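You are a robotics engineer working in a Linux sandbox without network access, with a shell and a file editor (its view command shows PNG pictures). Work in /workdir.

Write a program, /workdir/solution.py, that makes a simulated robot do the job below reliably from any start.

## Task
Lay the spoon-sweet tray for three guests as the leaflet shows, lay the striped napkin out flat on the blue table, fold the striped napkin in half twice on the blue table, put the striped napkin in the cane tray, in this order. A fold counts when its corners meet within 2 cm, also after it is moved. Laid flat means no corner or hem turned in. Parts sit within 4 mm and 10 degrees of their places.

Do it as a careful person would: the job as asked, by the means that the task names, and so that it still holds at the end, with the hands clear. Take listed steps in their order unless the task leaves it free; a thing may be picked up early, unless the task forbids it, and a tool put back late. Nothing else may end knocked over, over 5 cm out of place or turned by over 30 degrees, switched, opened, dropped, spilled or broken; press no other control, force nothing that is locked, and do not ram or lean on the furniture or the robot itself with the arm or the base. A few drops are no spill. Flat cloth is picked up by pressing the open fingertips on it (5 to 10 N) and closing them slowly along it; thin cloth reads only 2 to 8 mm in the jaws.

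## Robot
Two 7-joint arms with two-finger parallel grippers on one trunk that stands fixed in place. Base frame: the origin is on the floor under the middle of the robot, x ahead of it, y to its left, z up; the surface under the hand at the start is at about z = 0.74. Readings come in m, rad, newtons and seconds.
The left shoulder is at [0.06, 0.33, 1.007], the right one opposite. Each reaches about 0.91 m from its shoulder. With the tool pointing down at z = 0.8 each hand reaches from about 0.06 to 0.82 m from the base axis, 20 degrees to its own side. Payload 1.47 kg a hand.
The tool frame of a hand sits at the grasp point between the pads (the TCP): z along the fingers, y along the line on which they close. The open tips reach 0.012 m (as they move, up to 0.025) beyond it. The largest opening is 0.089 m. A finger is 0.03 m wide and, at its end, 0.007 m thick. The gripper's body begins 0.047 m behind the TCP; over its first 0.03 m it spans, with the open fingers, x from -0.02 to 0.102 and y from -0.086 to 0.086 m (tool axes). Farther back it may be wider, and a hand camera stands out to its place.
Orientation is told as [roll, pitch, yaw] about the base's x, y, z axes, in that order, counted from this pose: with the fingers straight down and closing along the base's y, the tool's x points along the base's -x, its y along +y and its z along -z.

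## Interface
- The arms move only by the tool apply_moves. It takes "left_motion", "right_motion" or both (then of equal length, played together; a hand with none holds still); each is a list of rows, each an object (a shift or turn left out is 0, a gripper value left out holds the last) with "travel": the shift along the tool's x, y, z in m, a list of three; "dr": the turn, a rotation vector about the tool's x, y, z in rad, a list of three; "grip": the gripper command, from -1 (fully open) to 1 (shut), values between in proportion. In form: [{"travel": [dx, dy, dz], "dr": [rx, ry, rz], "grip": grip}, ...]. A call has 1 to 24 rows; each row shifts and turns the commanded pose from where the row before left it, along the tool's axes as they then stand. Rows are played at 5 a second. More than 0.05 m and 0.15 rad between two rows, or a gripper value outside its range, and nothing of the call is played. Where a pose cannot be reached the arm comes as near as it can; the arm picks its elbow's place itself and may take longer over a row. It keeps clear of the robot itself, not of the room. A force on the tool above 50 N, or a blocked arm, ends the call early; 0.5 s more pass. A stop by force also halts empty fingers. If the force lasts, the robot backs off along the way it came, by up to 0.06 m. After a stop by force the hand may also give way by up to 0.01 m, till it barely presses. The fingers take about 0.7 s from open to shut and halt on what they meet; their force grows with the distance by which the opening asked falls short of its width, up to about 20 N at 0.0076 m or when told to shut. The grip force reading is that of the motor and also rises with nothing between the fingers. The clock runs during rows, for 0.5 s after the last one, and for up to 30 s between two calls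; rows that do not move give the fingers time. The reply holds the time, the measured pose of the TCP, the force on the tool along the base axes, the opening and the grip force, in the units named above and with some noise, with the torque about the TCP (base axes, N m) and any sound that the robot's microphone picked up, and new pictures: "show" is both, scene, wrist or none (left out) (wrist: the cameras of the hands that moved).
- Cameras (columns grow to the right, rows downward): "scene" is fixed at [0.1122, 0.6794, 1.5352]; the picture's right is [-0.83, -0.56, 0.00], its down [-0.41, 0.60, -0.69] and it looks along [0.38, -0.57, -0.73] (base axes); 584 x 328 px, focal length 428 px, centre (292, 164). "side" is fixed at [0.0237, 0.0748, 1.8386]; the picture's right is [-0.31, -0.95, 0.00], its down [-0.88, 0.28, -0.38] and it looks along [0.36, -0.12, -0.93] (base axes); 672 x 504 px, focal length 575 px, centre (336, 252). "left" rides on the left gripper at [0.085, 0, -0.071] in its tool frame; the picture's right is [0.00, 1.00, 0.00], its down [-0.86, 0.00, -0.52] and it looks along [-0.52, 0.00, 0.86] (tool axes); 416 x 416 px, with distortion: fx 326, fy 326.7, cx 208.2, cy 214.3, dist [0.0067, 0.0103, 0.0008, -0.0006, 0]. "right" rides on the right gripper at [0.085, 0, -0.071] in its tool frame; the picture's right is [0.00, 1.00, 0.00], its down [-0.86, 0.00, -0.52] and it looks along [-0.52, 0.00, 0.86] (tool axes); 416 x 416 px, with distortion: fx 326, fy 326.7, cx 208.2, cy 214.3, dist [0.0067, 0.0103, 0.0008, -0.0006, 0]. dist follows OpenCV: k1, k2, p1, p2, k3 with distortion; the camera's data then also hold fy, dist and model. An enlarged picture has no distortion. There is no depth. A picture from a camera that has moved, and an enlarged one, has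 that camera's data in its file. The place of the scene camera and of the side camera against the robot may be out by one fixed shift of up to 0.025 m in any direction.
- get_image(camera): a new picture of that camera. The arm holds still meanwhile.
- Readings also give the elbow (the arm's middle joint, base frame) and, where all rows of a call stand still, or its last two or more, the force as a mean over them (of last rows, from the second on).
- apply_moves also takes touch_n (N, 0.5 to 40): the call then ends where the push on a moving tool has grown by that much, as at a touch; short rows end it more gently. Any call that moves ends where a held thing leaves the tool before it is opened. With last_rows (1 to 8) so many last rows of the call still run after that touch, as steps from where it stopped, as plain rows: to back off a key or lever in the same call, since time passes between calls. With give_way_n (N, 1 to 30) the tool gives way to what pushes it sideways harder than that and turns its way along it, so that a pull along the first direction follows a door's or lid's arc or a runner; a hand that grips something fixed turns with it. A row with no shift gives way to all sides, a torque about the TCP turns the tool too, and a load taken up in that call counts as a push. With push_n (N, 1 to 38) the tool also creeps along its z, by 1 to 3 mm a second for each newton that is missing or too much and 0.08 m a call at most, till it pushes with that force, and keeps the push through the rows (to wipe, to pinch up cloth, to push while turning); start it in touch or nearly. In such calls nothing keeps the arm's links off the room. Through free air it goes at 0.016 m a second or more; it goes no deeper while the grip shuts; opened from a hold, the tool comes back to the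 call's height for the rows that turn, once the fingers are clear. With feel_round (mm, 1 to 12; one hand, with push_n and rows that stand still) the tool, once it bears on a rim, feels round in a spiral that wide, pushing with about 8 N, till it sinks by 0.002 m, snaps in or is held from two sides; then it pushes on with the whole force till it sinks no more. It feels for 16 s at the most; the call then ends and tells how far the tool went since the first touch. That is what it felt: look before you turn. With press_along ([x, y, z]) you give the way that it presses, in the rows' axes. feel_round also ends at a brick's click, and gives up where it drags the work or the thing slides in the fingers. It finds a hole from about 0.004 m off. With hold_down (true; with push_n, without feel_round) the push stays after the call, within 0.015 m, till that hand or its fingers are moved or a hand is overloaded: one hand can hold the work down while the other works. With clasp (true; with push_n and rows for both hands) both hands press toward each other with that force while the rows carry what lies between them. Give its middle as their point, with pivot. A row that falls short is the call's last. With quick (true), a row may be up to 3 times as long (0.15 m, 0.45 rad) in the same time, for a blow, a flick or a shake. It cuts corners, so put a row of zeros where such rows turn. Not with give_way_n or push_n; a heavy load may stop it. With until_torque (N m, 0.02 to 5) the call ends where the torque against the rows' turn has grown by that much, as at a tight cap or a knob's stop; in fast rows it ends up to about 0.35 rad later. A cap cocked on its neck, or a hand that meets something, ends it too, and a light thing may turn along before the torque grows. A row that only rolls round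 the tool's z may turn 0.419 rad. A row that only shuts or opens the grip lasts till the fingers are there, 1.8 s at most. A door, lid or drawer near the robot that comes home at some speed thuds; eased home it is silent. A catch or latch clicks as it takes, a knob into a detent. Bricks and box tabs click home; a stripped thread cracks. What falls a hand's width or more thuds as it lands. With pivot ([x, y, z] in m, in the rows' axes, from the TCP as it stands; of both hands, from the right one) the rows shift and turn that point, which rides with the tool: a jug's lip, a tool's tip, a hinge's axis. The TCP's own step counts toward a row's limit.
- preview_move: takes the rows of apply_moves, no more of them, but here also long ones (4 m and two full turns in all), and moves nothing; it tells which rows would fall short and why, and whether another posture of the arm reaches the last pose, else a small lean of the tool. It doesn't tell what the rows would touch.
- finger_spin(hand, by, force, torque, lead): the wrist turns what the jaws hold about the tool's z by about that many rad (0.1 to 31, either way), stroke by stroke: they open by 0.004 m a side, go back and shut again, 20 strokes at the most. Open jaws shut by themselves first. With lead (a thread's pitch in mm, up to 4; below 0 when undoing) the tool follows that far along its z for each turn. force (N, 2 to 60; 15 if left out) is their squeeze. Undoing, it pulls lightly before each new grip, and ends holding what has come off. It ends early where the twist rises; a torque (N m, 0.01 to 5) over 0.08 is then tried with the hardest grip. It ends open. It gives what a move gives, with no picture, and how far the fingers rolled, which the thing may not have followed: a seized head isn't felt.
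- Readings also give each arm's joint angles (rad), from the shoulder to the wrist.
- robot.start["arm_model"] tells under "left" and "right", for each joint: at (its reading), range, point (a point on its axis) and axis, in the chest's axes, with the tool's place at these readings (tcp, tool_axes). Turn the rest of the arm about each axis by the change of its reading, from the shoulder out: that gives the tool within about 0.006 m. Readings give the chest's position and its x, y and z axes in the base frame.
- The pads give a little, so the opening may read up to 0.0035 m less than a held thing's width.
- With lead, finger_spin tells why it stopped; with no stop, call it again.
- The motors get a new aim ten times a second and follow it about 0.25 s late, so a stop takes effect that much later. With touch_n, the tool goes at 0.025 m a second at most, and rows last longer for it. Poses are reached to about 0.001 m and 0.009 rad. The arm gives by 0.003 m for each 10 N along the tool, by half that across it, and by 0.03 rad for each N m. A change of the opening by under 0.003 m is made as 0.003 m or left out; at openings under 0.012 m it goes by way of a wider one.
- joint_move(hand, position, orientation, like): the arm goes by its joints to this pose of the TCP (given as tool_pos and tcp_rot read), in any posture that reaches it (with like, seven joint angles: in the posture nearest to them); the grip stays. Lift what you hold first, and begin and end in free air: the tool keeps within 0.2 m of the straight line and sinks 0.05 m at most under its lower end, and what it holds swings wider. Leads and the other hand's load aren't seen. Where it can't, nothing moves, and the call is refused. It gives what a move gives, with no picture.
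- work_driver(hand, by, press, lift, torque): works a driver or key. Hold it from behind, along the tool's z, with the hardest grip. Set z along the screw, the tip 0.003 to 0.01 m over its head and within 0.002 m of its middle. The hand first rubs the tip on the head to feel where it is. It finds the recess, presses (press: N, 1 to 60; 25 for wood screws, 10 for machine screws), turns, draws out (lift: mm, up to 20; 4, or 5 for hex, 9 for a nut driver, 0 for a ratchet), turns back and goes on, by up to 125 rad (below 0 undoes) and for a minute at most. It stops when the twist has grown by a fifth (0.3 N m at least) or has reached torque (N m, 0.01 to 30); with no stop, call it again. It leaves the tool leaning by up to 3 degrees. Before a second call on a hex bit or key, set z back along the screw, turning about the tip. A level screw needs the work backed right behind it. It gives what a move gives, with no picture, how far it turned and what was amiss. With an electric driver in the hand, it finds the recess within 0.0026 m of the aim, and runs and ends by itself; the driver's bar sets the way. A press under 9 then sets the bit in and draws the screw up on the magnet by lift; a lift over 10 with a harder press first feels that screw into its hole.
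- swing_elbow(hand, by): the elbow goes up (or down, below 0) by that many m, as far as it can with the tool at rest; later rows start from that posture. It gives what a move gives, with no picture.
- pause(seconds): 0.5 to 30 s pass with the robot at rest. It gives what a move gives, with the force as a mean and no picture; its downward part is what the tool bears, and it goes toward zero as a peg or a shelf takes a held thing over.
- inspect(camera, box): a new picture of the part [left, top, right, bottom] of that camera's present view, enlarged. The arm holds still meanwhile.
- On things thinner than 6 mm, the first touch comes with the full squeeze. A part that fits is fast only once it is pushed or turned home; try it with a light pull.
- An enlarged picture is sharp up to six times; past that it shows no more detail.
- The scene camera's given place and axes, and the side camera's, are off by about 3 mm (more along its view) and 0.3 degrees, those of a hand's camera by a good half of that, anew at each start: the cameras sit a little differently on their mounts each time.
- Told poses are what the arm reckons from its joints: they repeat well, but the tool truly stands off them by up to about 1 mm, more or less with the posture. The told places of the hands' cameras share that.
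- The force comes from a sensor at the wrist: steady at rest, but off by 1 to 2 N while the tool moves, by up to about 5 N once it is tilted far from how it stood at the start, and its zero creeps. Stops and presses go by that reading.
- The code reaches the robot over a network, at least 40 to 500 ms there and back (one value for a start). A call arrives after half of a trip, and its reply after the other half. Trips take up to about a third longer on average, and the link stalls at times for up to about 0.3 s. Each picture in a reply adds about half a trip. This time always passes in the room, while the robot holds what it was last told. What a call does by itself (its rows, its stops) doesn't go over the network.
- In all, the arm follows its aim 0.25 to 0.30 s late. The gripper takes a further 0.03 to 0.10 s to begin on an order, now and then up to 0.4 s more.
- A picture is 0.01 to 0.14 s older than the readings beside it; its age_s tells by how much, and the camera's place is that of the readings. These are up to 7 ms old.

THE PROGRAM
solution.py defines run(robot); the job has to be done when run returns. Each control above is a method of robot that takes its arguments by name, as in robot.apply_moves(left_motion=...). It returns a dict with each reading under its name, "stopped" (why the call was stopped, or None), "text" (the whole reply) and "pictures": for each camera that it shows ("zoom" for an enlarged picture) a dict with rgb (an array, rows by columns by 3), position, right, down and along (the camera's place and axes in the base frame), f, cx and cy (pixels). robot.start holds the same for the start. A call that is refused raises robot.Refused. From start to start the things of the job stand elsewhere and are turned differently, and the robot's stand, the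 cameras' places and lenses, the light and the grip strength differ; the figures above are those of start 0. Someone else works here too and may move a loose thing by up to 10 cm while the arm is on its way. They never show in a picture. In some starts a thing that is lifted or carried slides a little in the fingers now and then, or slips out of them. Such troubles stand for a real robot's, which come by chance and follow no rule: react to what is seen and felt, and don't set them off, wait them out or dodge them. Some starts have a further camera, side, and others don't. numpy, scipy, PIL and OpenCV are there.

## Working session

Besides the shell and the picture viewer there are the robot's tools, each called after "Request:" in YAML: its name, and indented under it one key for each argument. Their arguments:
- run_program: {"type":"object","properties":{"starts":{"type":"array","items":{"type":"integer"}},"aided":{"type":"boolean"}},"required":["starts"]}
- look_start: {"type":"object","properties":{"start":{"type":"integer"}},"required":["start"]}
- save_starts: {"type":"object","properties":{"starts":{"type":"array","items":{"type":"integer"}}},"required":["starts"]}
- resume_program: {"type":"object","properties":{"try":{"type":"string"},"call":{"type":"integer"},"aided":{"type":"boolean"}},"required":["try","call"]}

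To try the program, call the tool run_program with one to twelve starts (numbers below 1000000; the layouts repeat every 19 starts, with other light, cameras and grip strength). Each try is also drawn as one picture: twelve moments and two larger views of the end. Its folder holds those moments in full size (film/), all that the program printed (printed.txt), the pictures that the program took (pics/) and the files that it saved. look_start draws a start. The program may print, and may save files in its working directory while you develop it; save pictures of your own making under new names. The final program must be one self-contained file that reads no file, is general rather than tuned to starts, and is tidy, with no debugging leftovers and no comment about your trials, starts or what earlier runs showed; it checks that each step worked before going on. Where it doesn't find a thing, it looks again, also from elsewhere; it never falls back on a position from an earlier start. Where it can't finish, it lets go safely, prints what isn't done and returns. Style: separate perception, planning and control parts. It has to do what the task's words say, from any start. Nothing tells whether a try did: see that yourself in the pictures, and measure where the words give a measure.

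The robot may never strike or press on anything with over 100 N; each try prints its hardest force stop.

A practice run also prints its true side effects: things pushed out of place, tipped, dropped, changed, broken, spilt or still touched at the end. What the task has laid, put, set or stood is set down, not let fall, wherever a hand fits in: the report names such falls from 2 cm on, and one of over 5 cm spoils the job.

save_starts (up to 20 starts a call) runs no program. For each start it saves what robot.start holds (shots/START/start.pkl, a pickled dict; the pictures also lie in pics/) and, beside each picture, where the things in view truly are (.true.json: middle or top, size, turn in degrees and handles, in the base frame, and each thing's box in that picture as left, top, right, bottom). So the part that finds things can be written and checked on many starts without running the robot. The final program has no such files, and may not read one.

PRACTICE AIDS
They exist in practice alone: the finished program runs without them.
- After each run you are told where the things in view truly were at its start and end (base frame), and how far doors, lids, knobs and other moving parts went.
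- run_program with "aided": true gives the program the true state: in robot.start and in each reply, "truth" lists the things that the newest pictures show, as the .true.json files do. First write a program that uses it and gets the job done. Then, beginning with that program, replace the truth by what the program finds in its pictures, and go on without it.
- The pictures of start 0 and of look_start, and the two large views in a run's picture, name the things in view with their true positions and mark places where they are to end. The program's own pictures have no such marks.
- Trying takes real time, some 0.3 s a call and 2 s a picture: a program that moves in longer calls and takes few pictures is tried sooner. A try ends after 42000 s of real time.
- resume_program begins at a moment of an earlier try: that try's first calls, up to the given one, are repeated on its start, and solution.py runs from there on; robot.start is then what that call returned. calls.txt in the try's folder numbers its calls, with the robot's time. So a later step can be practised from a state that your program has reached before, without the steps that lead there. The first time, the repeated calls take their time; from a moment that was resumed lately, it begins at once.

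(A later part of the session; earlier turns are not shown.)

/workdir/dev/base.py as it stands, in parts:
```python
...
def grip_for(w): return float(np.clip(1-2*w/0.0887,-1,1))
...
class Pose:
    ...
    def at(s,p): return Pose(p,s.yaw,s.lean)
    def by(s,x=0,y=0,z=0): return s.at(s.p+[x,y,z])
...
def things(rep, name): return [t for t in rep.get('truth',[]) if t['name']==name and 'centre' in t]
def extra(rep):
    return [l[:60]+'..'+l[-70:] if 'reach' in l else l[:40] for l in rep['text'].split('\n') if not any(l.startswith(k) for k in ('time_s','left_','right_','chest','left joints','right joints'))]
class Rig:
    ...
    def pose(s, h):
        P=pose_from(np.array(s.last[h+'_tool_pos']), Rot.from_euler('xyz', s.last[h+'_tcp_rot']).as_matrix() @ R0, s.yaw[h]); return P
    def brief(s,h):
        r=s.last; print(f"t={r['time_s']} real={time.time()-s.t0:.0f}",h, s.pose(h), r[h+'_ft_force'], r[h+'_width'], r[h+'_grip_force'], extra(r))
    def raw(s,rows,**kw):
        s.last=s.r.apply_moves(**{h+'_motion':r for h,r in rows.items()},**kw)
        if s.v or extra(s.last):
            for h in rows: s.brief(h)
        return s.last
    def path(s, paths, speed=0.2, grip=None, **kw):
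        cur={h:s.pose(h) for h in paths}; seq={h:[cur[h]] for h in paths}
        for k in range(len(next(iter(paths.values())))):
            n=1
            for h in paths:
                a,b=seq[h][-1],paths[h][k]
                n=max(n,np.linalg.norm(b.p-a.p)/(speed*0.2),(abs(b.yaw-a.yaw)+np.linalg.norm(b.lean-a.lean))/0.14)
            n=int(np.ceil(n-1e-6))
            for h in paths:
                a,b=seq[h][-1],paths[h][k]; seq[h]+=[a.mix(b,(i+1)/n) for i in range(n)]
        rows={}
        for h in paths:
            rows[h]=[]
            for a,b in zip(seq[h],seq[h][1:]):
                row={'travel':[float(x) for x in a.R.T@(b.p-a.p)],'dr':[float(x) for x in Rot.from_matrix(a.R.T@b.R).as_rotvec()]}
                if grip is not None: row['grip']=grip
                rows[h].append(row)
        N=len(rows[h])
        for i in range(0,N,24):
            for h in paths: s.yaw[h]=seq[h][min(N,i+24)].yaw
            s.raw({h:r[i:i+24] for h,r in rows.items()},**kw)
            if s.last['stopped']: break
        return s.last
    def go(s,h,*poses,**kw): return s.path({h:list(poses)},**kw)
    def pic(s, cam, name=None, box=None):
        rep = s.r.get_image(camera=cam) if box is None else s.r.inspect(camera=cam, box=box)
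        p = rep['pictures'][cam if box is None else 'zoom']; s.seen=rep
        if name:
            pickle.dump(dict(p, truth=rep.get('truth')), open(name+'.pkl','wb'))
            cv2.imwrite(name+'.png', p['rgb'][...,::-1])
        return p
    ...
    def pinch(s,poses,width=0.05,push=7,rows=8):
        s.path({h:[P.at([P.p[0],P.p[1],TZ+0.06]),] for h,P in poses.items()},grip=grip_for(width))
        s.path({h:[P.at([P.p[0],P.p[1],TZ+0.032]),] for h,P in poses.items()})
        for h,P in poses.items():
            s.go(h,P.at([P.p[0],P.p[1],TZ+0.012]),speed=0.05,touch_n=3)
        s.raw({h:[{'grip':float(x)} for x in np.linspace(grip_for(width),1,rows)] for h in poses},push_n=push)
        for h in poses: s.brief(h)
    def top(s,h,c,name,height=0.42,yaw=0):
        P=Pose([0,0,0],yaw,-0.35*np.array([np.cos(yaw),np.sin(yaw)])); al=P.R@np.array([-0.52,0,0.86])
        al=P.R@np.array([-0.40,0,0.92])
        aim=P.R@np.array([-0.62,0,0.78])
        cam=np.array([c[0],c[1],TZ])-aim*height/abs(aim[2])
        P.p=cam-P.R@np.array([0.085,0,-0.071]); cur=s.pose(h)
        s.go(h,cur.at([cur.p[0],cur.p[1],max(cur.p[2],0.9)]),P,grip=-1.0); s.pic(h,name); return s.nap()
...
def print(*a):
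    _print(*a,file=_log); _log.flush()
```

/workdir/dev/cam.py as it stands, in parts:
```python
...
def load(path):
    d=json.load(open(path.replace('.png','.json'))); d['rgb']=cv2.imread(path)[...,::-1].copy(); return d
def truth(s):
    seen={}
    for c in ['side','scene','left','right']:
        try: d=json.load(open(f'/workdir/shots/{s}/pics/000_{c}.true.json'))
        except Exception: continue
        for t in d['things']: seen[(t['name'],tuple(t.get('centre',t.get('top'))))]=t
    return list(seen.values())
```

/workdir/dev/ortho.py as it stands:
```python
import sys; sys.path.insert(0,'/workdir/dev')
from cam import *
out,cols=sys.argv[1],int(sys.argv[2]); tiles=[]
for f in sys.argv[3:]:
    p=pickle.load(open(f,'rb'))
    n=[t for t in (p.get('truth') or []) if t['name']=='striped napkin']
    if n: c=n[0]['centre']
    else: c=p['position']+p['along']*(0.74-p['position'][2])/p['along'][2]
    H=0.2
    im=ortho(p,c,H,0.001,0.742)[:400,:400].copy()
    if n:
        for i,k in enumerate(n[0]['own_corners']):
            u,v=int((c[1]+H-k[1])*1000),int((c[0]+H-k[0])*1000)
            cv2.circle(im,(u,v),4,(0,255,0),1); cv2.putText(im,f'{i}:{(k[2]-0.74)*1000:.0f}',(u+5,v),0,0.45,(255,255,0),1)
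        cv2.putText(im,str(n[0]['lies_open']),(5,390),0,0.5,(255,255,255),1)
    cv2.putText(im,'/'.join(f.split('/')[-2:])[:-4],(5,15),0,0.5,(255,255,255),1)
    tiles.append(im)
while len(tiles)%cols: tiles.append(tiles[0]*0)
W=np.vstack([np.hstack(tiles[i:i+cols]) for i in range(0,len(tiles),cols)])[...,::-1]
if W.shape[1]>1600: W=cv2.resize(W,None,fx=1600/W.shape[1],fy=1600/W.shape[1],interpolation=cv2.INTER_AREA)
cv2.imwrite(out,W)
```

Request:
run_program:
  starts: [9,17,3,15]
  aided: true

```text
start 9: the program ran to its end; ended at 56 s after 30 calls; force stops 0; side effects: none; picture: runs/006_start9/film.png
truly, at the start (base frame, m): serving tray middle [0.475, 0.11, 0.761], turned 83.0 degrees; guest glass middle [0.462, 0.503, 0.778], turned -168.0 degrees; sweet dish middle [0.505, 0.406, 0.756], turned -30.0 degrees; sweet fork middle [0.335, 0.031, 0.8], turned -97.0 degrees; guest glass middle [0.293, 0.155, 0.778], turned 68.0 degrees; sweet dish middle [0.29, 0.471, 0.756], turned 27.0 degrees; sweet fork middle [0.333, 0.007, 0.8], turned -97.0 degrees; guest glass middle [0.613, 0.295, 0.778], turned -95.0 degrees; sweet dish middle [0.257, 0.045, 0.756], turned -92.0 degrees; sweet fork middle [0.335, -0.017, 0.8], turned -97.0 degrees; fig sweet jar middle [0.344, 0.361, 0.774], turned -122.0 degrees; striped napkin middle [0.466, -0.163, 0.755], its own corners [[0.364, -0.108, 0.741], [0.402, -0.15, 0.741], [0.569, -0.194, 0.741], [0.53, -0.083, 0.741]], 31% lying open; blue table top [0.555, 0.0, 0.74], turned 90.0 degrees; cane tray top [0.455, -0.472, 0.745], turned 126.0 degrees; fork block middle [0.335, 0.007, 0.757], turned -97.0 degrees; leaflet middle [0.767, 0.158, 0.873], turned -94.0 degrees
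truly, at the end (base frame, m): serving tray middle [0.475, 0.11, 0.761], turned 83.0 degrees; guest glass middle [0.462, 0.503, 0.778], turned -168.0 degrees; sweet dish middle [0.505, 0.406, 0.756], turned -30.0 degrees; sweet fork middle [0.335, 0.031, 0.8], turned -97.0 degrees; guest glass middle [0.293, 0.155, 0.778], turned 68.0 degrees; sweet dish middle [0.29, 0.471, 0.756], turned 27.0 degrees; sweet fork middle [0.333, 0.007, 0.8], turned -97.0 degrees; guest glass middle [0.613, 0.295, 0.778], turned -95.0 degrees; sweet dish middle [0.257, 0.045, 0.756], turned -92.0 degrees; sweet fork middle [0.335, -0.017, 0.8], turned -97.0 degrees; fig sweet jar middle [0.344, 0.361, 0.774], turned -122.0 degrees; striped napkin middle [0.52, -0.18, 0.744], its own corners [[0.594, -0.312, 0.766], [0.386, -0.266, 0.741], [0.428, -0.031, 0.741], [0.526, -0.102, 0.743]], 69% lying open; blue table top [0.555, 0.0, 0.74], turned 90.0 degrees; cane tray top [0.455, -0.472, 0.745], turned 126.0 degrees; fork block middle [0.335, 0.007, 0.757], turned -97.0 degrees; cane tray middle [0.455, -0.472, 0.751], turned -54.0 degrees

start 17: the program ran to its end; ended at 51 s after 30 calls; force stops 0; side effects: none; picture: runs/006_start17/film.png
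truly, at the start (base frame, m): serving tray middle [0.507, 0.156, 0.761], turned -95.0 degrees; guest glass middle [0.638, 0.519, 0.778], turned -131.0 degrees; sweet dish middle [0.284, 0.322, 0.756], turned -142.0 degrees; sweet fork middle [0.256, 0.06, 0.8], turned -107.0 degrees; guest glass middle [0.552, 0.442, 0.778], turned 3.0 degrees; sweet dish middle [0.427, 0.437, 0.756], turned -121.0 degrees; sweet fork middle [0.249, 0.037, 0.8], turned -107.0 degrees; guest glass middle [0.383, 0.543, 0.778], turned 5.0 degrees; sweet dish middle [0.269, 0.227, 0.756], turned 175.0 degrees; sweet fork middle [0.247, 0.013, 0.8], turned -107.0 degrees; fig sweet jar middle [0.368, 0.13, 0.774], turned 1.0 degrees; striped napkin middle [0.403, -0.171, 0.755], its own corners [[0.322, -0.084, 0.741], [0.347, -0.138, 0.741], [0.49, -0.233, 0.741], [0.5, -0.122, 0.741]], 31% lying open; blue table top [0.555, 0.0, 0.74], turned 90.0 degrees; cane tray top [0.396, -0.445, 0.745], turned 76.0 degrees; fork block middle [0.251, 0.036, 0.757], turned -107.0 degrees; leaflet middle [0.745, 0.095, 0.873], turned -90.0 degrees
truly, at the end (base frame, m): serving tray middle [0.507, 0.156, 0.761], turned -95.0 degrees; guest glass middle [0.638, 0.519, 0.778], turned -131.0 degrees; sweet dish middle [0.284, 0.322, 0.756], turned -142.0 degrees; sweet fork middle [0.267, 0.045, 0.8], turned -77.0 degrees; guest glass middle [0.552, 0.442, 0.778], turned 3.0 degrees; sweet dish middle [0.427, 0.437, 0.756], turned -121.0 degrees; sweet fork middle [0.272, 0.022, 0.8], turned -77.0 degrees; guest glass middle [0.383, 0.543, 0.778], turned 5.0 degrees; sweet dish middle [0.269, 0.227, 0.756], turned 175.0 degrees; sweet fork middle [0.285, 0.0, 0.8], turned -77.0 degrees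; fig sweet jar middle [0.368, 0.13, 0.774], turned 1.0 degrees; striped napkin middle [0.362, -0.044, 0.752], its own corners [[0.243, -0.113, 0.757], [0.287, -0.058, 0.741], [0.353, -0.09, 0.741], [0.435, 0.006, 0.768]], 34% lying open; blue table top [0.555, 0.0, 0.74], turned 90.0 degrees; cane tray top [0.396, -0.445, 0.745], turned 76.0 degrees; fork block middle [0.276, 0.023, 0.757], turned -77.0 degrees; cane tray middle [0.396, -0.445, 0.751], turned -104.0 degrees

start 3: the program ran to its end; ended at 56 s after 25 calls; force stops 0; side effects: none; picture: runs/006_start3/film.png
truly, at the start (base frame, m): serving tray middle [0.547, 0.307, 0.761], turned 179.0 degrees; guest glass middle [0.61, 0.615, 0.778], turned 96.0 degrees; sweet dish middle [0.35, 0.436, 0.756], turned -75.0 degrees; sweet fork middle [0.354, 0.165, 0.8], turned -87.0 degrees; guest glass middle [0.472, 0.483, 0.778], turned -132.0 degrees; sweet dish middle [0.442, 0.066, 0.756], turned 164.0 degrees; sweet fork middle [0.355, 0.141, 0.8], turned -87.0 degrees; guest glass middle [0.466, 0.592, 0.778], turned 16.0 degrees; sweet dish middle [0.344, 0.267, 0.756], turned 86.0 degrees; sweet fork middle [0.362, 0.117, 0.8], turned -87.0 degrees; fig sweet jar middle [0.541, 0.13, 0.774], turned 20.0 degrees; striped napkin middle [0.555, -0.143, 0.757], its own corners [[0.453, -0.093, 0.741], [0.492, -0.126, 0.74], [0.652, -0.169, 0.741], [0.611, -0.056, 0.744]], 31% lying open; blue table top [0.655, 0.05, 0.74], turned 90.0 degrees; cane tray top [0.518, -0.403, 0.745], turned 58.0 degrees; fork block middle [0.358, 0.141, 0.757], turned -87.0 degrees
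truly, at the end (base frame, m): serving tray middle [0.547, 0.307, 0.761], turned 179.0 degrees; guest glass middle [0.61, 0.615, 0.778], turned 96.0 degrees; sweet dish middle [0.35, 0.436, 0.756], turned -75.0 degrees; guest glass middle [0.472, 0.483, 0.778], turned -132.0 degrees; sweet dish middle [0.442, 0.066, 0.756], turned 164.0 degrees; sweet fork middle [0.355, 0.141, 0.8], turned -87.0 degrees; guest glass middle [0.466, 0.592, 0.778], turned 16.0 degrees; sweet dish middle [0.344, 0.267, 0.756], turned 86.0 degrees; sweet fork middle [0.362, 0.117, 0.8], turned -87.0 degrees; fig sweet jar middle [0.541, 0.13, 0.774], turned 20.0 degrees; striped napkin middle [0.591, -0.14, 0.745], its own corners [[0.682, -0.252, 0.765], [0.492, -0.27, 0.756], [0.461, -0.011, 0.741], [0.651, -0.023, 0.75]], 73% lying open; blue table top [0.655, 0.05, 0.74], turned 90.0 degrees; cane tray top [0.518, -0.403, 0.745], turned 58.0 degrees; fork block middle [0.358, 0.141, 0.757], turned -87.0 degrees; cane tray middle [0.518, -0.403, 0.751], turned -122.0 degrees

start 15: the program ran to its end; ended at 54 s after 30 calls; force stops 0; side effects: none; picture: runs/006_start15/film.png
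truly, at the start (base frame, m): serving tray middle [0.658, 0.056, 0.761], turned -92.0 degrees; guest glass middle [0.807, 0.348, 0.778], turned -80.0 degrees; sweet dish middle [0.539, 0.336, 0.756], turned 100.0 degrees; sweet fork middle [0.41, 0.04, 0.8], turned -93.0 degrees; guest glass middle [0.536, 0.435, 0.778], turned 32.0 degrees; sweet dish middle [0.484, 0.045, 0.756], turned 100.0 degrees; sweet fork middle [0.408, 0.016, 0.8], turned -93.0 degrees; guest glass middle [0.484, 0.209, 0.778], turned -150.0 degrees; sweet dish middle [0.387, 0.223, 0.756], turned 50.0 degrees; sweet fork middle [0.413, -0.008, 0.8], turned -93.0 degrees; fig sweet jar middle [0.619, 0.304, 0.774], turned 93.0 degrees; striped napkin middle [0.548, -0.224, 0.755], its own corners [[0.434, -0.187, 0.741], [0.478, -0.226, 0.741], [0.643, -0.228, 0.741], [0.606, -0.13, 0.741]], 31% lying open; blue table top [0.705, -0.05, 0.74], turned 90.0 degrees; cane tray top [0.561, -0.462, 0.745], turned 94.0 degrees; fork block middle [0.411, 0.016, 0.757], turned -93.0 degrees; cane tray middle [0.561, -0.462, 0.751], turned -86.0 degrees
truly, at the end (base frame, m): serving tray middle [0.659, 0.075, 0.761], turned -92.0 degrees; guest glass middle [0.807, 0.348, 0.778], turned -80.0 degrees; sweet dish middle [0.539, 0.336, 0.756], turned 100.0 degrees; sweet fork middle [0.41, 0.04, 0.8], turned -93.0 degrees; guest glass middle [0.536, 0.435, 0.778], turned 32.0 degrees; sweet dish middle [0.484, 0.045, 0.756], turned 100.0 degrees; sweet fork middle [0.408, 0.016, 0.8], turned -93.0 degrees; guest glass middle [0.484, 0.209, 0.778], turned -150.0 degrees; sweet dish middle [0.387, 0.223, 0.756], turned 50.0 degrees; sweet fork middle [0.413, -0.008, 0.8], turned -93.0 degrees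; fig sweet jar middle [0.619, 0.304, 0.774], turned 93.0 degrees; striped napkin middle [0.514, -0.117, 0.751], its own corners [[0.4, -0.094, 0.741], [0.514, -0.193, 0.741], [0.49, -0.092, 0.747], [0.604, -0.078, 0.766]], 31% lying open; blue table top [0.705, -0.05, 0.74], turned 90.0 degrees; cane tray top [0.58, -0.452, 0.745], turned 93.0 degrees; fork block middle [0.411, 0.016, 0.757], turned -93.0 degrees; leaflet middle [0.947, 0.051, 0.873], turned -94.0 degrees
```

```bash
cd /workdir/runs; rm ../v/a.png; cat 006*9/log.txt | cut -c1-170;  grep -E "reach|lear" 006*/log.txt; python3 ../dev/ortho.py ../v/a.png 4 006*/top0.pkl 006*/top1.pkl 006*/top2.pkl
```

```text
NAP 3.4 [[0.364, -0.108, 0.741], [0.402, -0.15, 0.741], [0.569, -0.194, 0.741], [0.53, -0.083, 0.741]] 0.31 0.783 {}
t=7.7 real=13 right Pose([ 0.37   -0.1106  0.764 ],-0.492,[-0.003 -0.001]) [0.1, -0.3, 0.7] 0.04 0.0 ['stopped in row 2 (right hand): the force']
t=16.6 real=49 right Pose([ 0.3697 -0.1104  0.7645],-0.498,[-0.    -0.001]) [-1.8, -1.6, 8.6] 0.002 25.9 []
NAP 22.4 [[0.352, -0.291, 0.792], [0.371, -0.217, 0.74], [0.569, -0.191, 0.741], [0.467, -0.101, 0.741]] 0.35 0.8 {}
NAP 22.4 [[0.352, -0.291, 0.792], [0.371, -0.217, 0.74], [0.569, -0.191, 0.741], [0.467, -0.101, 0.741]] 0.35 0.8 {}
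t=30.1 real=125 left Pose([ 0.4678 -0.1076  0.7661],0.000,[ 0.    -0.005]) [-0.2, 0.0, 0.7] 0.0403 0.3 ['stopped in row 2 (left hand): the force ']
t=33.4 real=148 left Pose([ 0.468  -0.1092  0.7666],-0.000,[ 0.004 -0.011]) [-1.4, -0.2, 7.9] 0.002 26.5 []
NAP 36.3 [[0.354, -0.281, 1.044], [0.379, -0.279, 0.813], [0.373, -0.039, 0.879], [0.302, -0.086, 1.007]] 0.2 1.053 {}
t=36.3 real=168 left Pose([ 0.3463 -0.0995  1.0446],-0.000,[-0.009  0.011]) [-0.5, 0.2, -0.1] 0.0017 26.2 []
t=36.3 real=168 right Pose([ 0.346  -0.2796  1.0494],-0.199,[-0.003 -0.001]) [0.2, 0.0, -0.1] 0.002 25.9 []
t=37.5 real=174 left Pose([ 0.3464 -0.095   1.0447],-0.000,[-0.007  0.007]) [-0.3, -0.2, -0.2] 0.0017 26.5 []
t=37.5 real=174 right Pose([ 0.3462 -0.2856  1.0491],-0.202,[-0.003 -0.001]) [0.1, -0.1, -0.1] 0.002 25.7 []
t=38.4 real=179 left Pose([ 0.3462 -0.0903  1.0449],-0.000,[-0.007  0.007]) [-0.4, -0.2, -0.2] 0.0017 26.6 []
t=38.4 real=179 right Pose([ 0.3459 -0.29    1.0492],-0.201,[-0.002 -0.002]) [0.4, 0.0, -0.1] 0.002 26.4 []
t=39.3 real=184 left Pose([ 0.3465 -0.0847  1.0447],0.002,[-0.007  0.007]) [0.1, 0.2, 0.1] 0.0017 26.8 []
t=39.3 real=184 right Pose([ 0.3458 -0.2952  1.0493],-0.201,[-0.002 -0.002]) [0.1, 0.2, 0.0] 0.002 25.6 []
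t=40.2 real=189 left Pose([ 0.3465 -0.0805  1.0445],0.002,[-0.007  0.007]) [0.0, -0.3, 0.0] 0.0017 26.7 []
t=40.2 real=189 right Pose([ 0.3462 -0.2998  1.0491],-0.201,[-0.002 -0.002]) [0.5, 0.3, 0.2] 0.002 25.8 []
t=41.1 real=195 left Pose([ 0.3466 -0.0755  1.0448],0.002,[-0.007  0.007]) [0.0, -0.4, 0.0] 0.0017 26.8 []
t=41.1 real=195 right Pose([ 0.3462 -0.3051  1.0491],-0.201,[-0.002 -0.002]) [0.2, 0.6, -0.2] 0.002 25.9 []
t=42.0 real=199 left Pose([ 0.3465 -0.0704  1.045 ],0.002,[-0.007  0.005]) [0.2, -1.9, 0.4] 0.002 26.8 []
t=42.0 real=199 right Pose([ 0.3463 -0.3095  1.0491],-0.199,[-0.003 -0.001]) [-0.2, 1.9, -0.4] 0.002 25.8 []
t=42.9 real=204 left Pose([ 0.3466 -0.0665  1.0457],-0.000,[-0.007  0.004]) [0.8, -4.1, 0.6] 0.002 26.6 []
t=42.9 real=204 right Pose([ 0.3453 -0.3141  1.0488],-0.197,[-0.004  0.001]) [-0.4, 4.0, -0.5] 0.002 26.3 []
NAP 42.9 [[0.353, -0.315, 1.044], [0.373, -0.256, 0.828], [0.353, -0.028, 0.866], [0.339, -0.104, 0.969]] 0.13 1.053 {}
NAP 55.4 [[0.594, -0.312, 0.766], [0.386, -0.266, 0.741], [0.428, -0.031, 0.741], [0.526, -0.102, 0.743]] 0.69 0.766 {}
006_start15/log.txt:t=17.2 real=33 left Pose([ 0.4749 -0.1161  0.9847],-0.385,[-0.256  0.143]) [0.8, 0.2, -0.4] 0.0889 0.1 ['left hand out of reach, approached as far as the arm can: ro.. row 13 (row 13: the arm is stretched; short by 0.011 m and 0.017 rad)']
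006_start15/log.txt:t=19.7 real=37 left Pose([ 0.5787 -0.1269  0.9168],-0.076,[-0.052  0.023]) [-0.1, 0.4, -0.3] 0.0889 0.0 ['left hand out of reach, approached as far as the arm can: ro..n: row 5 (row 5: the arm is stretched; short by 0.032 m and 0.087 rad)']
006_start15/log.txt:t=45.2 real=149 left Pose([ 0.6431 -0.0967  0.778 ],-0.000,[-0.005  0.003]) [-2.7, -2.8, 4.6] 0.0016 21.9 ['left hand out of reach, approached as far as the arm can: ro..n: row 17 (row 17: the arm is stretched; short by 0.006 m and 0.0 rad)']
006_start15/log.txt:t=45.2 real=149 right Pose([ 0.6512 -0.349   0.7787],-0.202,[ 0.003 -0.008]) [1.1, -3.2, 7.9] 0.032 1.9 ['left hand out of reach, approached as far as the arm can: ro..n: row 17 (row 17: the arm is stretched; short by 0.006 m and 0.0 rad)']
006_start15/log.txt:t=49.3 real=170 left Pose([ 0.6424 -0.0941  0.8223],-0.000,[0.    0.009]) [-0.3, 0.5, 0.0] 0.0439 0.1 ['left hand out of reach, approached as far as the arm can: ro..can: row 2 (row 2: the arm is stretched; short by 0.028 m and 0.0 rad)']
006_start15/log.txt:t=49.3 real=170 right Pose([ 0.6481 -0.346   0.8476],-0.201,[-0.    -0.002]) [-0.1, -0.2, -0.2] 0.0445 0.1 ['left hand out of reach, approached as far as the arm can: ro..can: row 2 (row 2: the arm is stretched; short by 0.028 m and 0.0 rad)']
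006_start3/log.txt:t=22.7 real=87 left Pose([ 0.4952 -0.0861  0.9793],-0.451,[-0.285  0.156]) [-0.3, 0.3, -0.3] 0.0889 0.0 ['left hand out of reach, approached as far as the arm can: ro.. row 13 (row 13: the arm is stretched; short by 0.033 m and 0.052 rad)']
```

View /workdir/v/a.png

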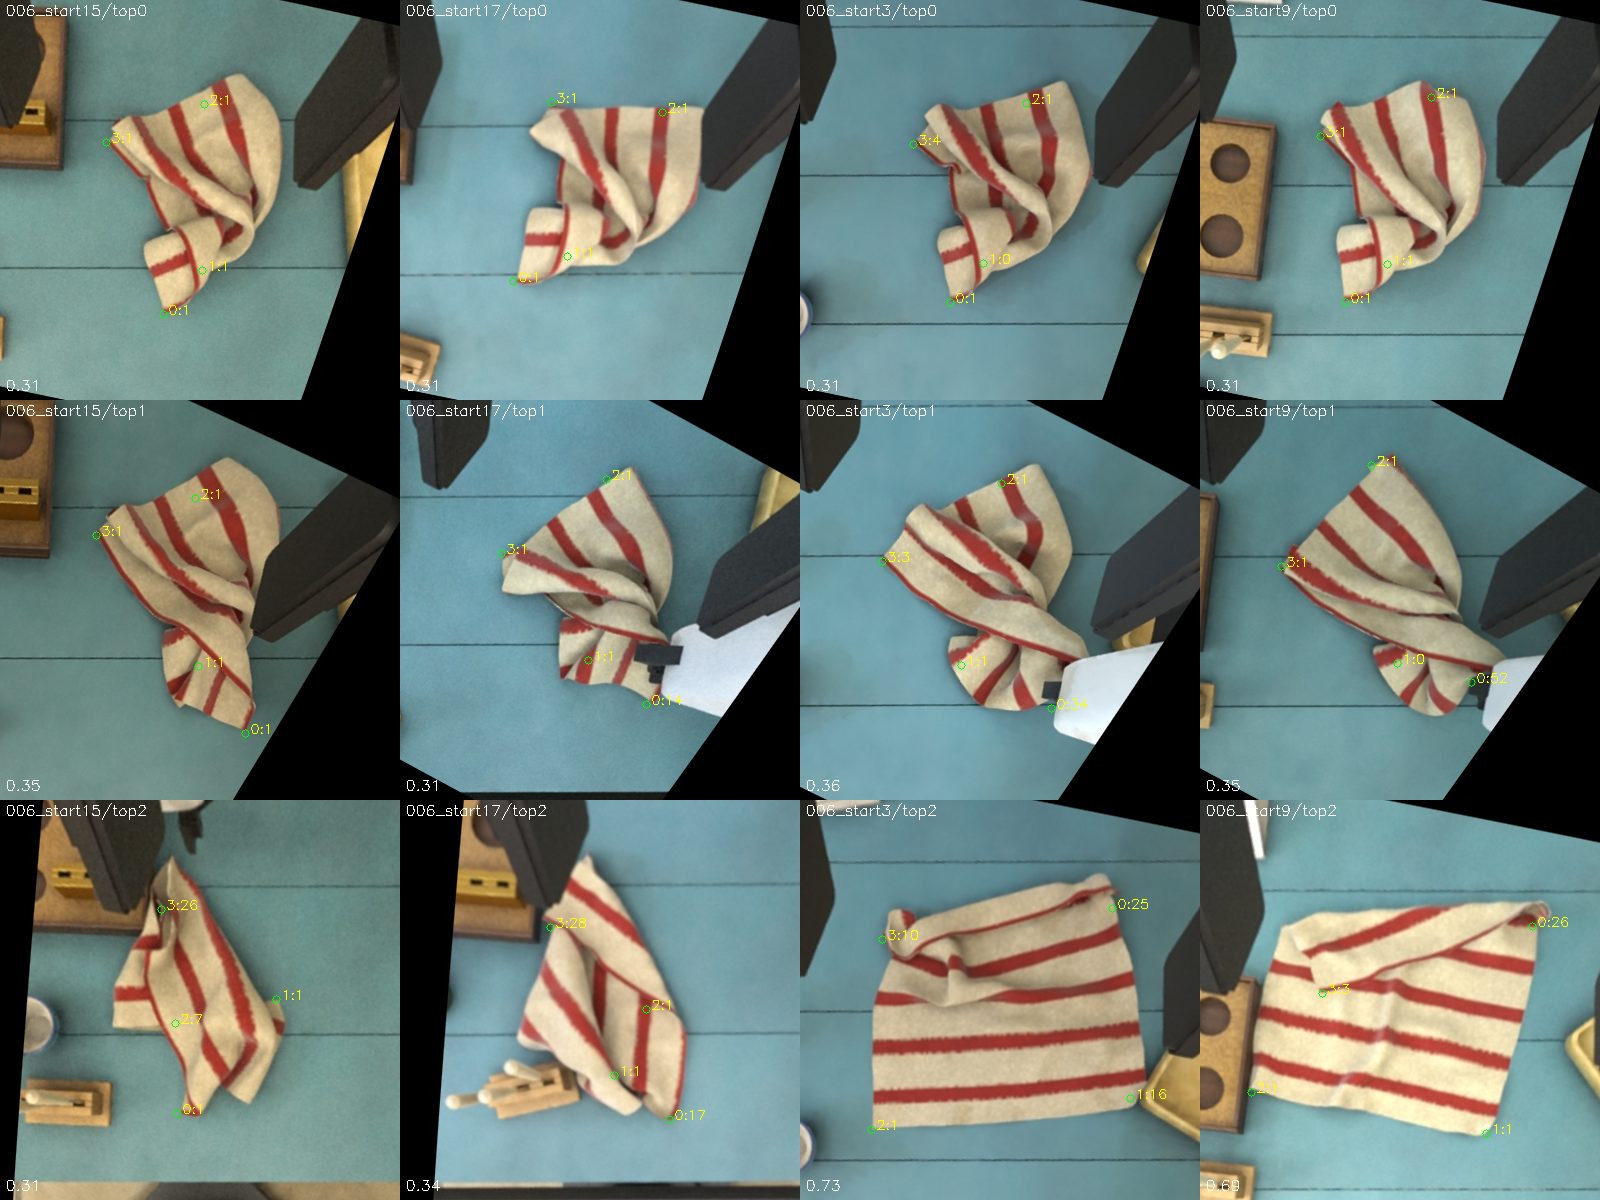

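```bash
cd /workdir/runs; for s in 15 17 3; do grep -v reach 006*start$s/log.txt | head -11 | grep -v "^NAP" | cut -c1-140; echo; done; cat 006*start15/calls.txt | head -12 | tr '\n' ';'
```

```text
t=9.1 real=14 right Pose([ 0.4396 -0.189   0.7643],-0.309,[-0.002 -0.005]) [-0.2, -0.6, 1.6] 0.04 0.1 ['stopped in row 2 (right hand): the f
t=11.1 real=19 right Pose([ 0.44   -0.1887  0.7652],-0.312,[0. 0.]) [0.1, 0.0, 0.1] 0.0291 0.1 ['stopped in row 3 (right hand): the held ']
t=11.1 real=19 right Pose([ 0.44   -0.1887  0.7652],-0.312,[0. 0.]) [0.1, 0.0, 0.1] 0.0291 0.1 ['stopped in row 3 (right hand): the held ']
t=24.8 real=54 left Pose([ 0.603  -0.1364  0.7671],-0.002,[-0.002 -0.004]) [-0.1, 0.8, 1.7] 0.04 0.0 ['stopped in row 2 (left hand): the for
t=27.7 real=72 left Pose([ 0.6033 -0.1386  0.7672],-0.000,[ 0.009 -0.011]) [0.0, -1.1, 6.7] 0.0016 22.2 []
t=31.9 real=95 left Pose([ 0.4289 -0.1306  1.0443],-0.000,[-0.009  0.009]) [-0.5, 0.2, 0.3] 0.0016 22.0 []
t=31.9 real=95 right Pose([ 0.4276 -0.3105  1.0502],-0.201,[-0.002  0.005]) [0.0, 0.0, 0.0] 0.0291 0.0 []

t=7.8 real=12 right Pose([ 0.327  -0.0882  0.7638],-0.822,[ 0.004 -0.002]) [0.1, -0.3, 0.8] 0.0403 0.5 ['stopped in row 2 (right hand): the 
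t=9.5 real=16 right Pose([ 0.3268 -0.0883  0.7643],-0.824,[-0.001 -0.001]) [0.1, -0.4, -0.2] 0.0349 0.1 ['stopped in row 2 (right hand): the
t=9.5 real=16 right Pose([ 0.3268 -0.0883  0.7643],-0.824,[-0.001 -0.001]) [0.1, -0.4, -0.2] 0.0349 0.1 ['stopped in row 2 (right hand): the
t=23.0 real=76 left Pose([ 0.4188 -0.1183  0.7665],-0.004,[-0.    -0.003]) [0.1, 0.1, 1.5] 0.0397 0.0 ['stopped in row 3 (left hand): the fo
t=26.7 real=93 left Pose([ 0.4199 -0.1205  0.7666],-0.000,[ 0.005 -0.011]) [-0.4, -1.0, 8.3] 0.0021 26.8 []
t=30.6 real=116 left Pose([ 0.2824 -0.0814  1.0463],0.001,[-0.     0.009]) [0.1, -0.2, -0.2] 0.0021 27.0 []
t=30.6 real=116 right Pose([ 0.2829 -0.2609  1.0503],-0.199,[0.003 0.001]) [0.1, -0.1, -0.4] 0.0349 0.0 []

t=8.2 real=11 right Pose([ 0.4584 -0.0951  0.764 ],-0.456,[0. 0.]) [-0.2, -0.2, 0.5] 0.0398 0.0 ['stopped in row 2 (right hand): the force']
t=17.2 real=55 right Pose([ 0.4587 -0.0954  0.7645],-0.456,[0. 0.]) [-2.0, -1.8, 8.6] 0.002 24.7 []
t=28.2 real=122 left Pose([ 0.5742 -0.0559  0.7646],0.005,[0.002 0.   ]) [-0.1, 0.0, 1.2] 0.0406 0.1 ['stopped in row 3 (left hand): the for
t=36.5 real=175 left Pose([ 0.5748 -0.0585  0.7652],0.005,[ 0.    -0.007]) [-0.5, -1.6, 6.4] 0.002 13.1 []
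t=39.5 real=198 left Pose([ 0.434  -0.0293  1.0451],-0.002,[-0.002  0.009]) [0.2, 0.0, -0.5] 0.002 12.2 []
t=39.5 real=198 right Pose([ 0.4343 -0.21    1.0499],-0.199,[-0.003 -0.004]) [0.0, 0.1, -0.4] 0.002 25.2 []
t=40.4 real=205 left Pose([ 0.4341 -0.0247  1.0452],-0.000,[-0.004  0.007]) [0.1, -0.9, -0.1] 0.002 12.4 []

1 1.7 s apply_moves;2 3.8 s apply_moves;3 4.2 s get_image;4 6.4 s apply_moves;5 7.5 s apply_moves;6 9.1 s apply_moves;7 11.1 s apply_moves;8 13.4 s apply_moves;9 17.2 s apply_moves;10 17.6 s get_image;11 19.7 s apply_moves;12 21.4 s apply_moves;
```

```bash
cd /workdir; python3 - <<'EOF'
s=open('dev/base.py').read()
old=s[s.index("        s.raw({h:[{'grip':float(x)} for x in np.linspace(grip_for(width),1,rows)]"):s.index("    def top(")]
new='''        for k in range(6):
            todo=[h for h in poses if k==0 or s.last[h+'_grip_force']<10]
            if not todo: break
            s.raw({h:[{'grip':float(x)} for x in np.linspace(grip_for(s.last[h+'_width']),1,rows+1)[1:]] for h in todo},push_n=push)
            for h in todo: s.brief(h)
'''
s=s.replace(old,new)
s=s.replace("            if s.last['stopped']: break\n","            if s.last['stopped'] and 'held' not in s.last['stopped']: break\n")
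s=s.replace("else l[:40] for l","else l[:70] for l")
open('dev/base.py','w').write(s)
EOF
cat > /tmp/v.py <<'EOF'
EOF
cat dev/base.py > solution.py; cat >> solution.py <<'EOF'
def unit(v): v=np.array(v[:2],float); return v/np.linalg.norm(v)
def run(robot):
    g = Rig(robot)
    V=VAR[round(float(robot.start['pictures']['scene']['position'][0]),3)]; print('variant',V)
    nap = things(robot.start,'striped napkin')[0]
    C = np.array(nap['own_corners']); m=np.array(nap['centre'])
    y=-0.09; x0=0.40
    parkL=Pose([0.35,0.25,1.0],0.2)
    g.go('left',parkL)
    d=unit(m-C[0])
    g.pinch({'right':Pose([*(C[0][:2]+0.006*d),0],np.arctan2(d[1],d[0]))},width=0.04,push=5)
    P=g.pose('right')
    g.go('right',P.by(z=0.02),Pose([C[0][0]-0.03,y-0.16,0.80],-0.2),speed=0.12)
    g.go('left',Pose([0.42,0.02,0.95],-0.3)); g.pic('left','a0'); C=g.nap()
    g.pinch({'left':Pose([*(C[3][:2]+[0,-0.004]),0],0.0)},width=0.04,push=5)
    def lay(x0,maxspan,tag):
        L,R=g.pose('left'),g.pose('right')
        g.path({'left':[L.by(z=0.05),L.at([x0,y+0.095,1.05])],'right':[R.by(z=0.03),R.at([x0,y-0.095,1.05])]},speed=0.2)
        for k in range(9):
            L,R=g.pose('left'),g.pose('right')
            st=0.008 if L.p[1]-R.p[1]<0.21 else 0.004
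            g.path({'left':[L.by(y=st)],'right':[R.by(y=-st)]})
            if g.last['right_ft_force'][1]-g.last['left_ft_force'][1]>2 or L.p[1]-R.p[1]>maxspan: break
        g.brief('left'); g.brief('right')
        g.pic('left',tag+'hangL'); g.pic('right',tag+'hangR'); g.nap()
        L,R=g.pose('left'),g.pose('right')
        g.path({h:[P.at([x0-0.01,P.p[1],1.0]),P.at([x0+0.22,P.p[1],0.775]),P.at([x0+0.245,P.p[1],0.769])] for h,P in (('left',L),('right',R))},speed=0.15)
        g.pic('left',tag+'downL'); g.pic('right',tag+'downR'); g.nap()
    def clear(tag,c,h=0.42):
        L,R=g.pose('left'),g.pose('right')
        g.path({'left':[L.by(z=0.1),parkL],'right':[R.by(z=0.1),R.by(z=0.15)]})
        return g.top('right',c,tag,yaw=-0.2,height=h)
    lay(x0,0.27,'a')
    g.raw({'right':[{'grip':0.0}]*2,'left':[{'grip':0.0}]*2})
    C=clear('a_top',[x0+0.12,y])
    iL,iR=(2,1)
    u=unit(C[iL]-C[iR]); f=np.array([u[1],-u[0]]); a=np.arctan2(f[1],f[0])
    (fx,fy),yl,yr={0:((0.006,0.006),0.785,-0.785),1:((0.008,0.016),1.571,-4.712),2:((0.016,0.008),0,0),3:((0.014,0.014),-0.7,-2.356)}[V]
    if V==3: yl=2.356
    if V==3: yr=-5.498
    def both(C,iL,iR):
        PL=Pose([*(C[iL][:2]+fx*f-fy*u),0.87],a+yl); PR=Pose([*(C[iR][:2]+fx*f+fy*u),0.87],min(a+yr,-0.05))
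        g.go('right',PR); g.go('left',PL)
        g.pinch({'left':PL,'right':PR},width=0.04,push=5)
        return PL,PR
    both(C,iL,iR); g.pic('left','b_pinchL'); g.pic('right','b_pinchR'); g.nap()
    lay(x0,0.27,'b')
    L,R=g.pose('left'),g.pose('right')
    g.raw({'right':[{'grip':grip_for(0.03)}]*2,'left':[{'grip':grip_for(0.03)}]*2})
    g.pic('left','b_openL'); g.pic('right','b_openR'); g.nap()
    C=clear('b_top',[x0+0.12,y])
    # fold
    u=unit(C[3]-C[0]); f=np.array([u[1],-u[0]]); a=np.arctan2(f[1],f[0])
    PL,PR=both(C,3,0)
    L,R=g.pose('left'),g.pose('right')
    paths={}
    for h,P,tgt in (('left',L,C[2][:2]-fx*f-fy*u),('right',R,C[1][:2]-fx*f+fy*u)):
        paths[h]=[P.at([*(P.p[:2]+(tgt-P.p[:2])*(1-np.cos(t))/2),0.771+0.085*np.sin(t)]) for t in np.linspace(0,np.pi,9)[1:]]
    g.path(paths,speed=0.15); g.pic('left','f_downL'); g.pic('right','f_downR'); g.nap()
    g.raw({'right':[{'grip':grip_for(0.03)}]*2,'left':[{'grip':grip_for(0.03)}]*2})
    C=clear('f_top',[x0+0.17,y],0.36)
EOF
```

```text
(no output)
```

Request:
save_starts:
  starts: [22,41,60]

```text
shots/22: start.pkl, pics/000_scene.true.json, pics/000_right.true.json, pics/000_left.true.json, pics/000_side.true.json
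shots/41: start.pkl, pics/000_scene.true.json, pics/000_right.true.json, pics/000_left.true.json, pics/000_side.true.json
shots/60: start.pkl, pics/000_scene.true.json, pics/000_right.true.json, pics/000_left.true.json, pics/000_side.true.json
```

```bash
cd /workdir; python3 - <<'EOF' >> solution.py
import pickle
print('VAR=',{round(float(pickle.load(open(f'shots/{s}/start.pkl','rb'))['pictures']['scene']['position'][0]),3):i for i,s in enumerate([3,22,41,60])})
EOF
tail -1 solution.py; python3 - <<'EOF'
import sys; sys.path.insert(0,'dev')
from cam import *
for s in [3,22,41,60]:
    print([(t['name'][:7],t.get('centre',t.get('top'))[:2],t.get('yaw'),t.get('own_corners')) for t in truth(s) if t['name'] in('striped napkin','serving tray','blue table','fig sweet jar')], list(pickle.load(open(f'shots/{s}/start.pkl','rb'))['pictures']))
EOF
```

```text
VAR= {0.216: 0, 0.802: 1, -0.318: 2, 0.704: 3}
[('serving', [0.547, 0.307], 179.0, None), ('fig swe', [0.541, 0.13], 20.0, None), ('striped', [0.555, -0.143], None, [[0.453, -0.093, 0.741], [0.492, -0.126, 0.74], [0.652, -0.169, 0.741], [0.611, -0.056, 0.744]]), ('blue ta', [0.655, 0.05], 90.0, None)] ['scene', 'right', 'left', 'side']
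[('serving', [0.547, 0.307], 179.0, None), ('fig swe', [0.541, 0.13], 20.0, None), ('striped', [0.555, -0.143], None, [[0.453, -0.093, 0.741], [0.492, -0.126, 0.74], [0.652, -0.169, 0.741], [0.611, -0.056, 0.744]]), ('blue ta', [0.655, 0.05], 90.0, None)] ['scene', 'right', 'left', 'side']
[('serving', [0.547, 0.307], 179.0, None), ('fig swe', [0.541, 0.13], 20.0, None), ('striped', [0.555, -0.143], None, [[0.453, -0.093, 0.741], [0.492, -0.126, 0.74], [0.652, -0.169, 0.741], [0.611, -0.056, 0.744]]), ('blue ta', [0.655, 0.05], 90.0, None)] ['scene', 'right', 'left', 'side']
[('serving', [0.547, 0.307], 179.0, None), ('fig swe', [0.541, 0.13], 20.0, None), ('striped', [0.555, -0.143], None, [[0.453, -0.093, 0.741], [0.492, -0.126, 0.74], [0.652, -0.169, 0.741], [0.611, -0.056, 0.744]]), ('blue ta', [0.655, 0.05], 90.0, None)] ['scene', 'right', 'left', 'side']
```

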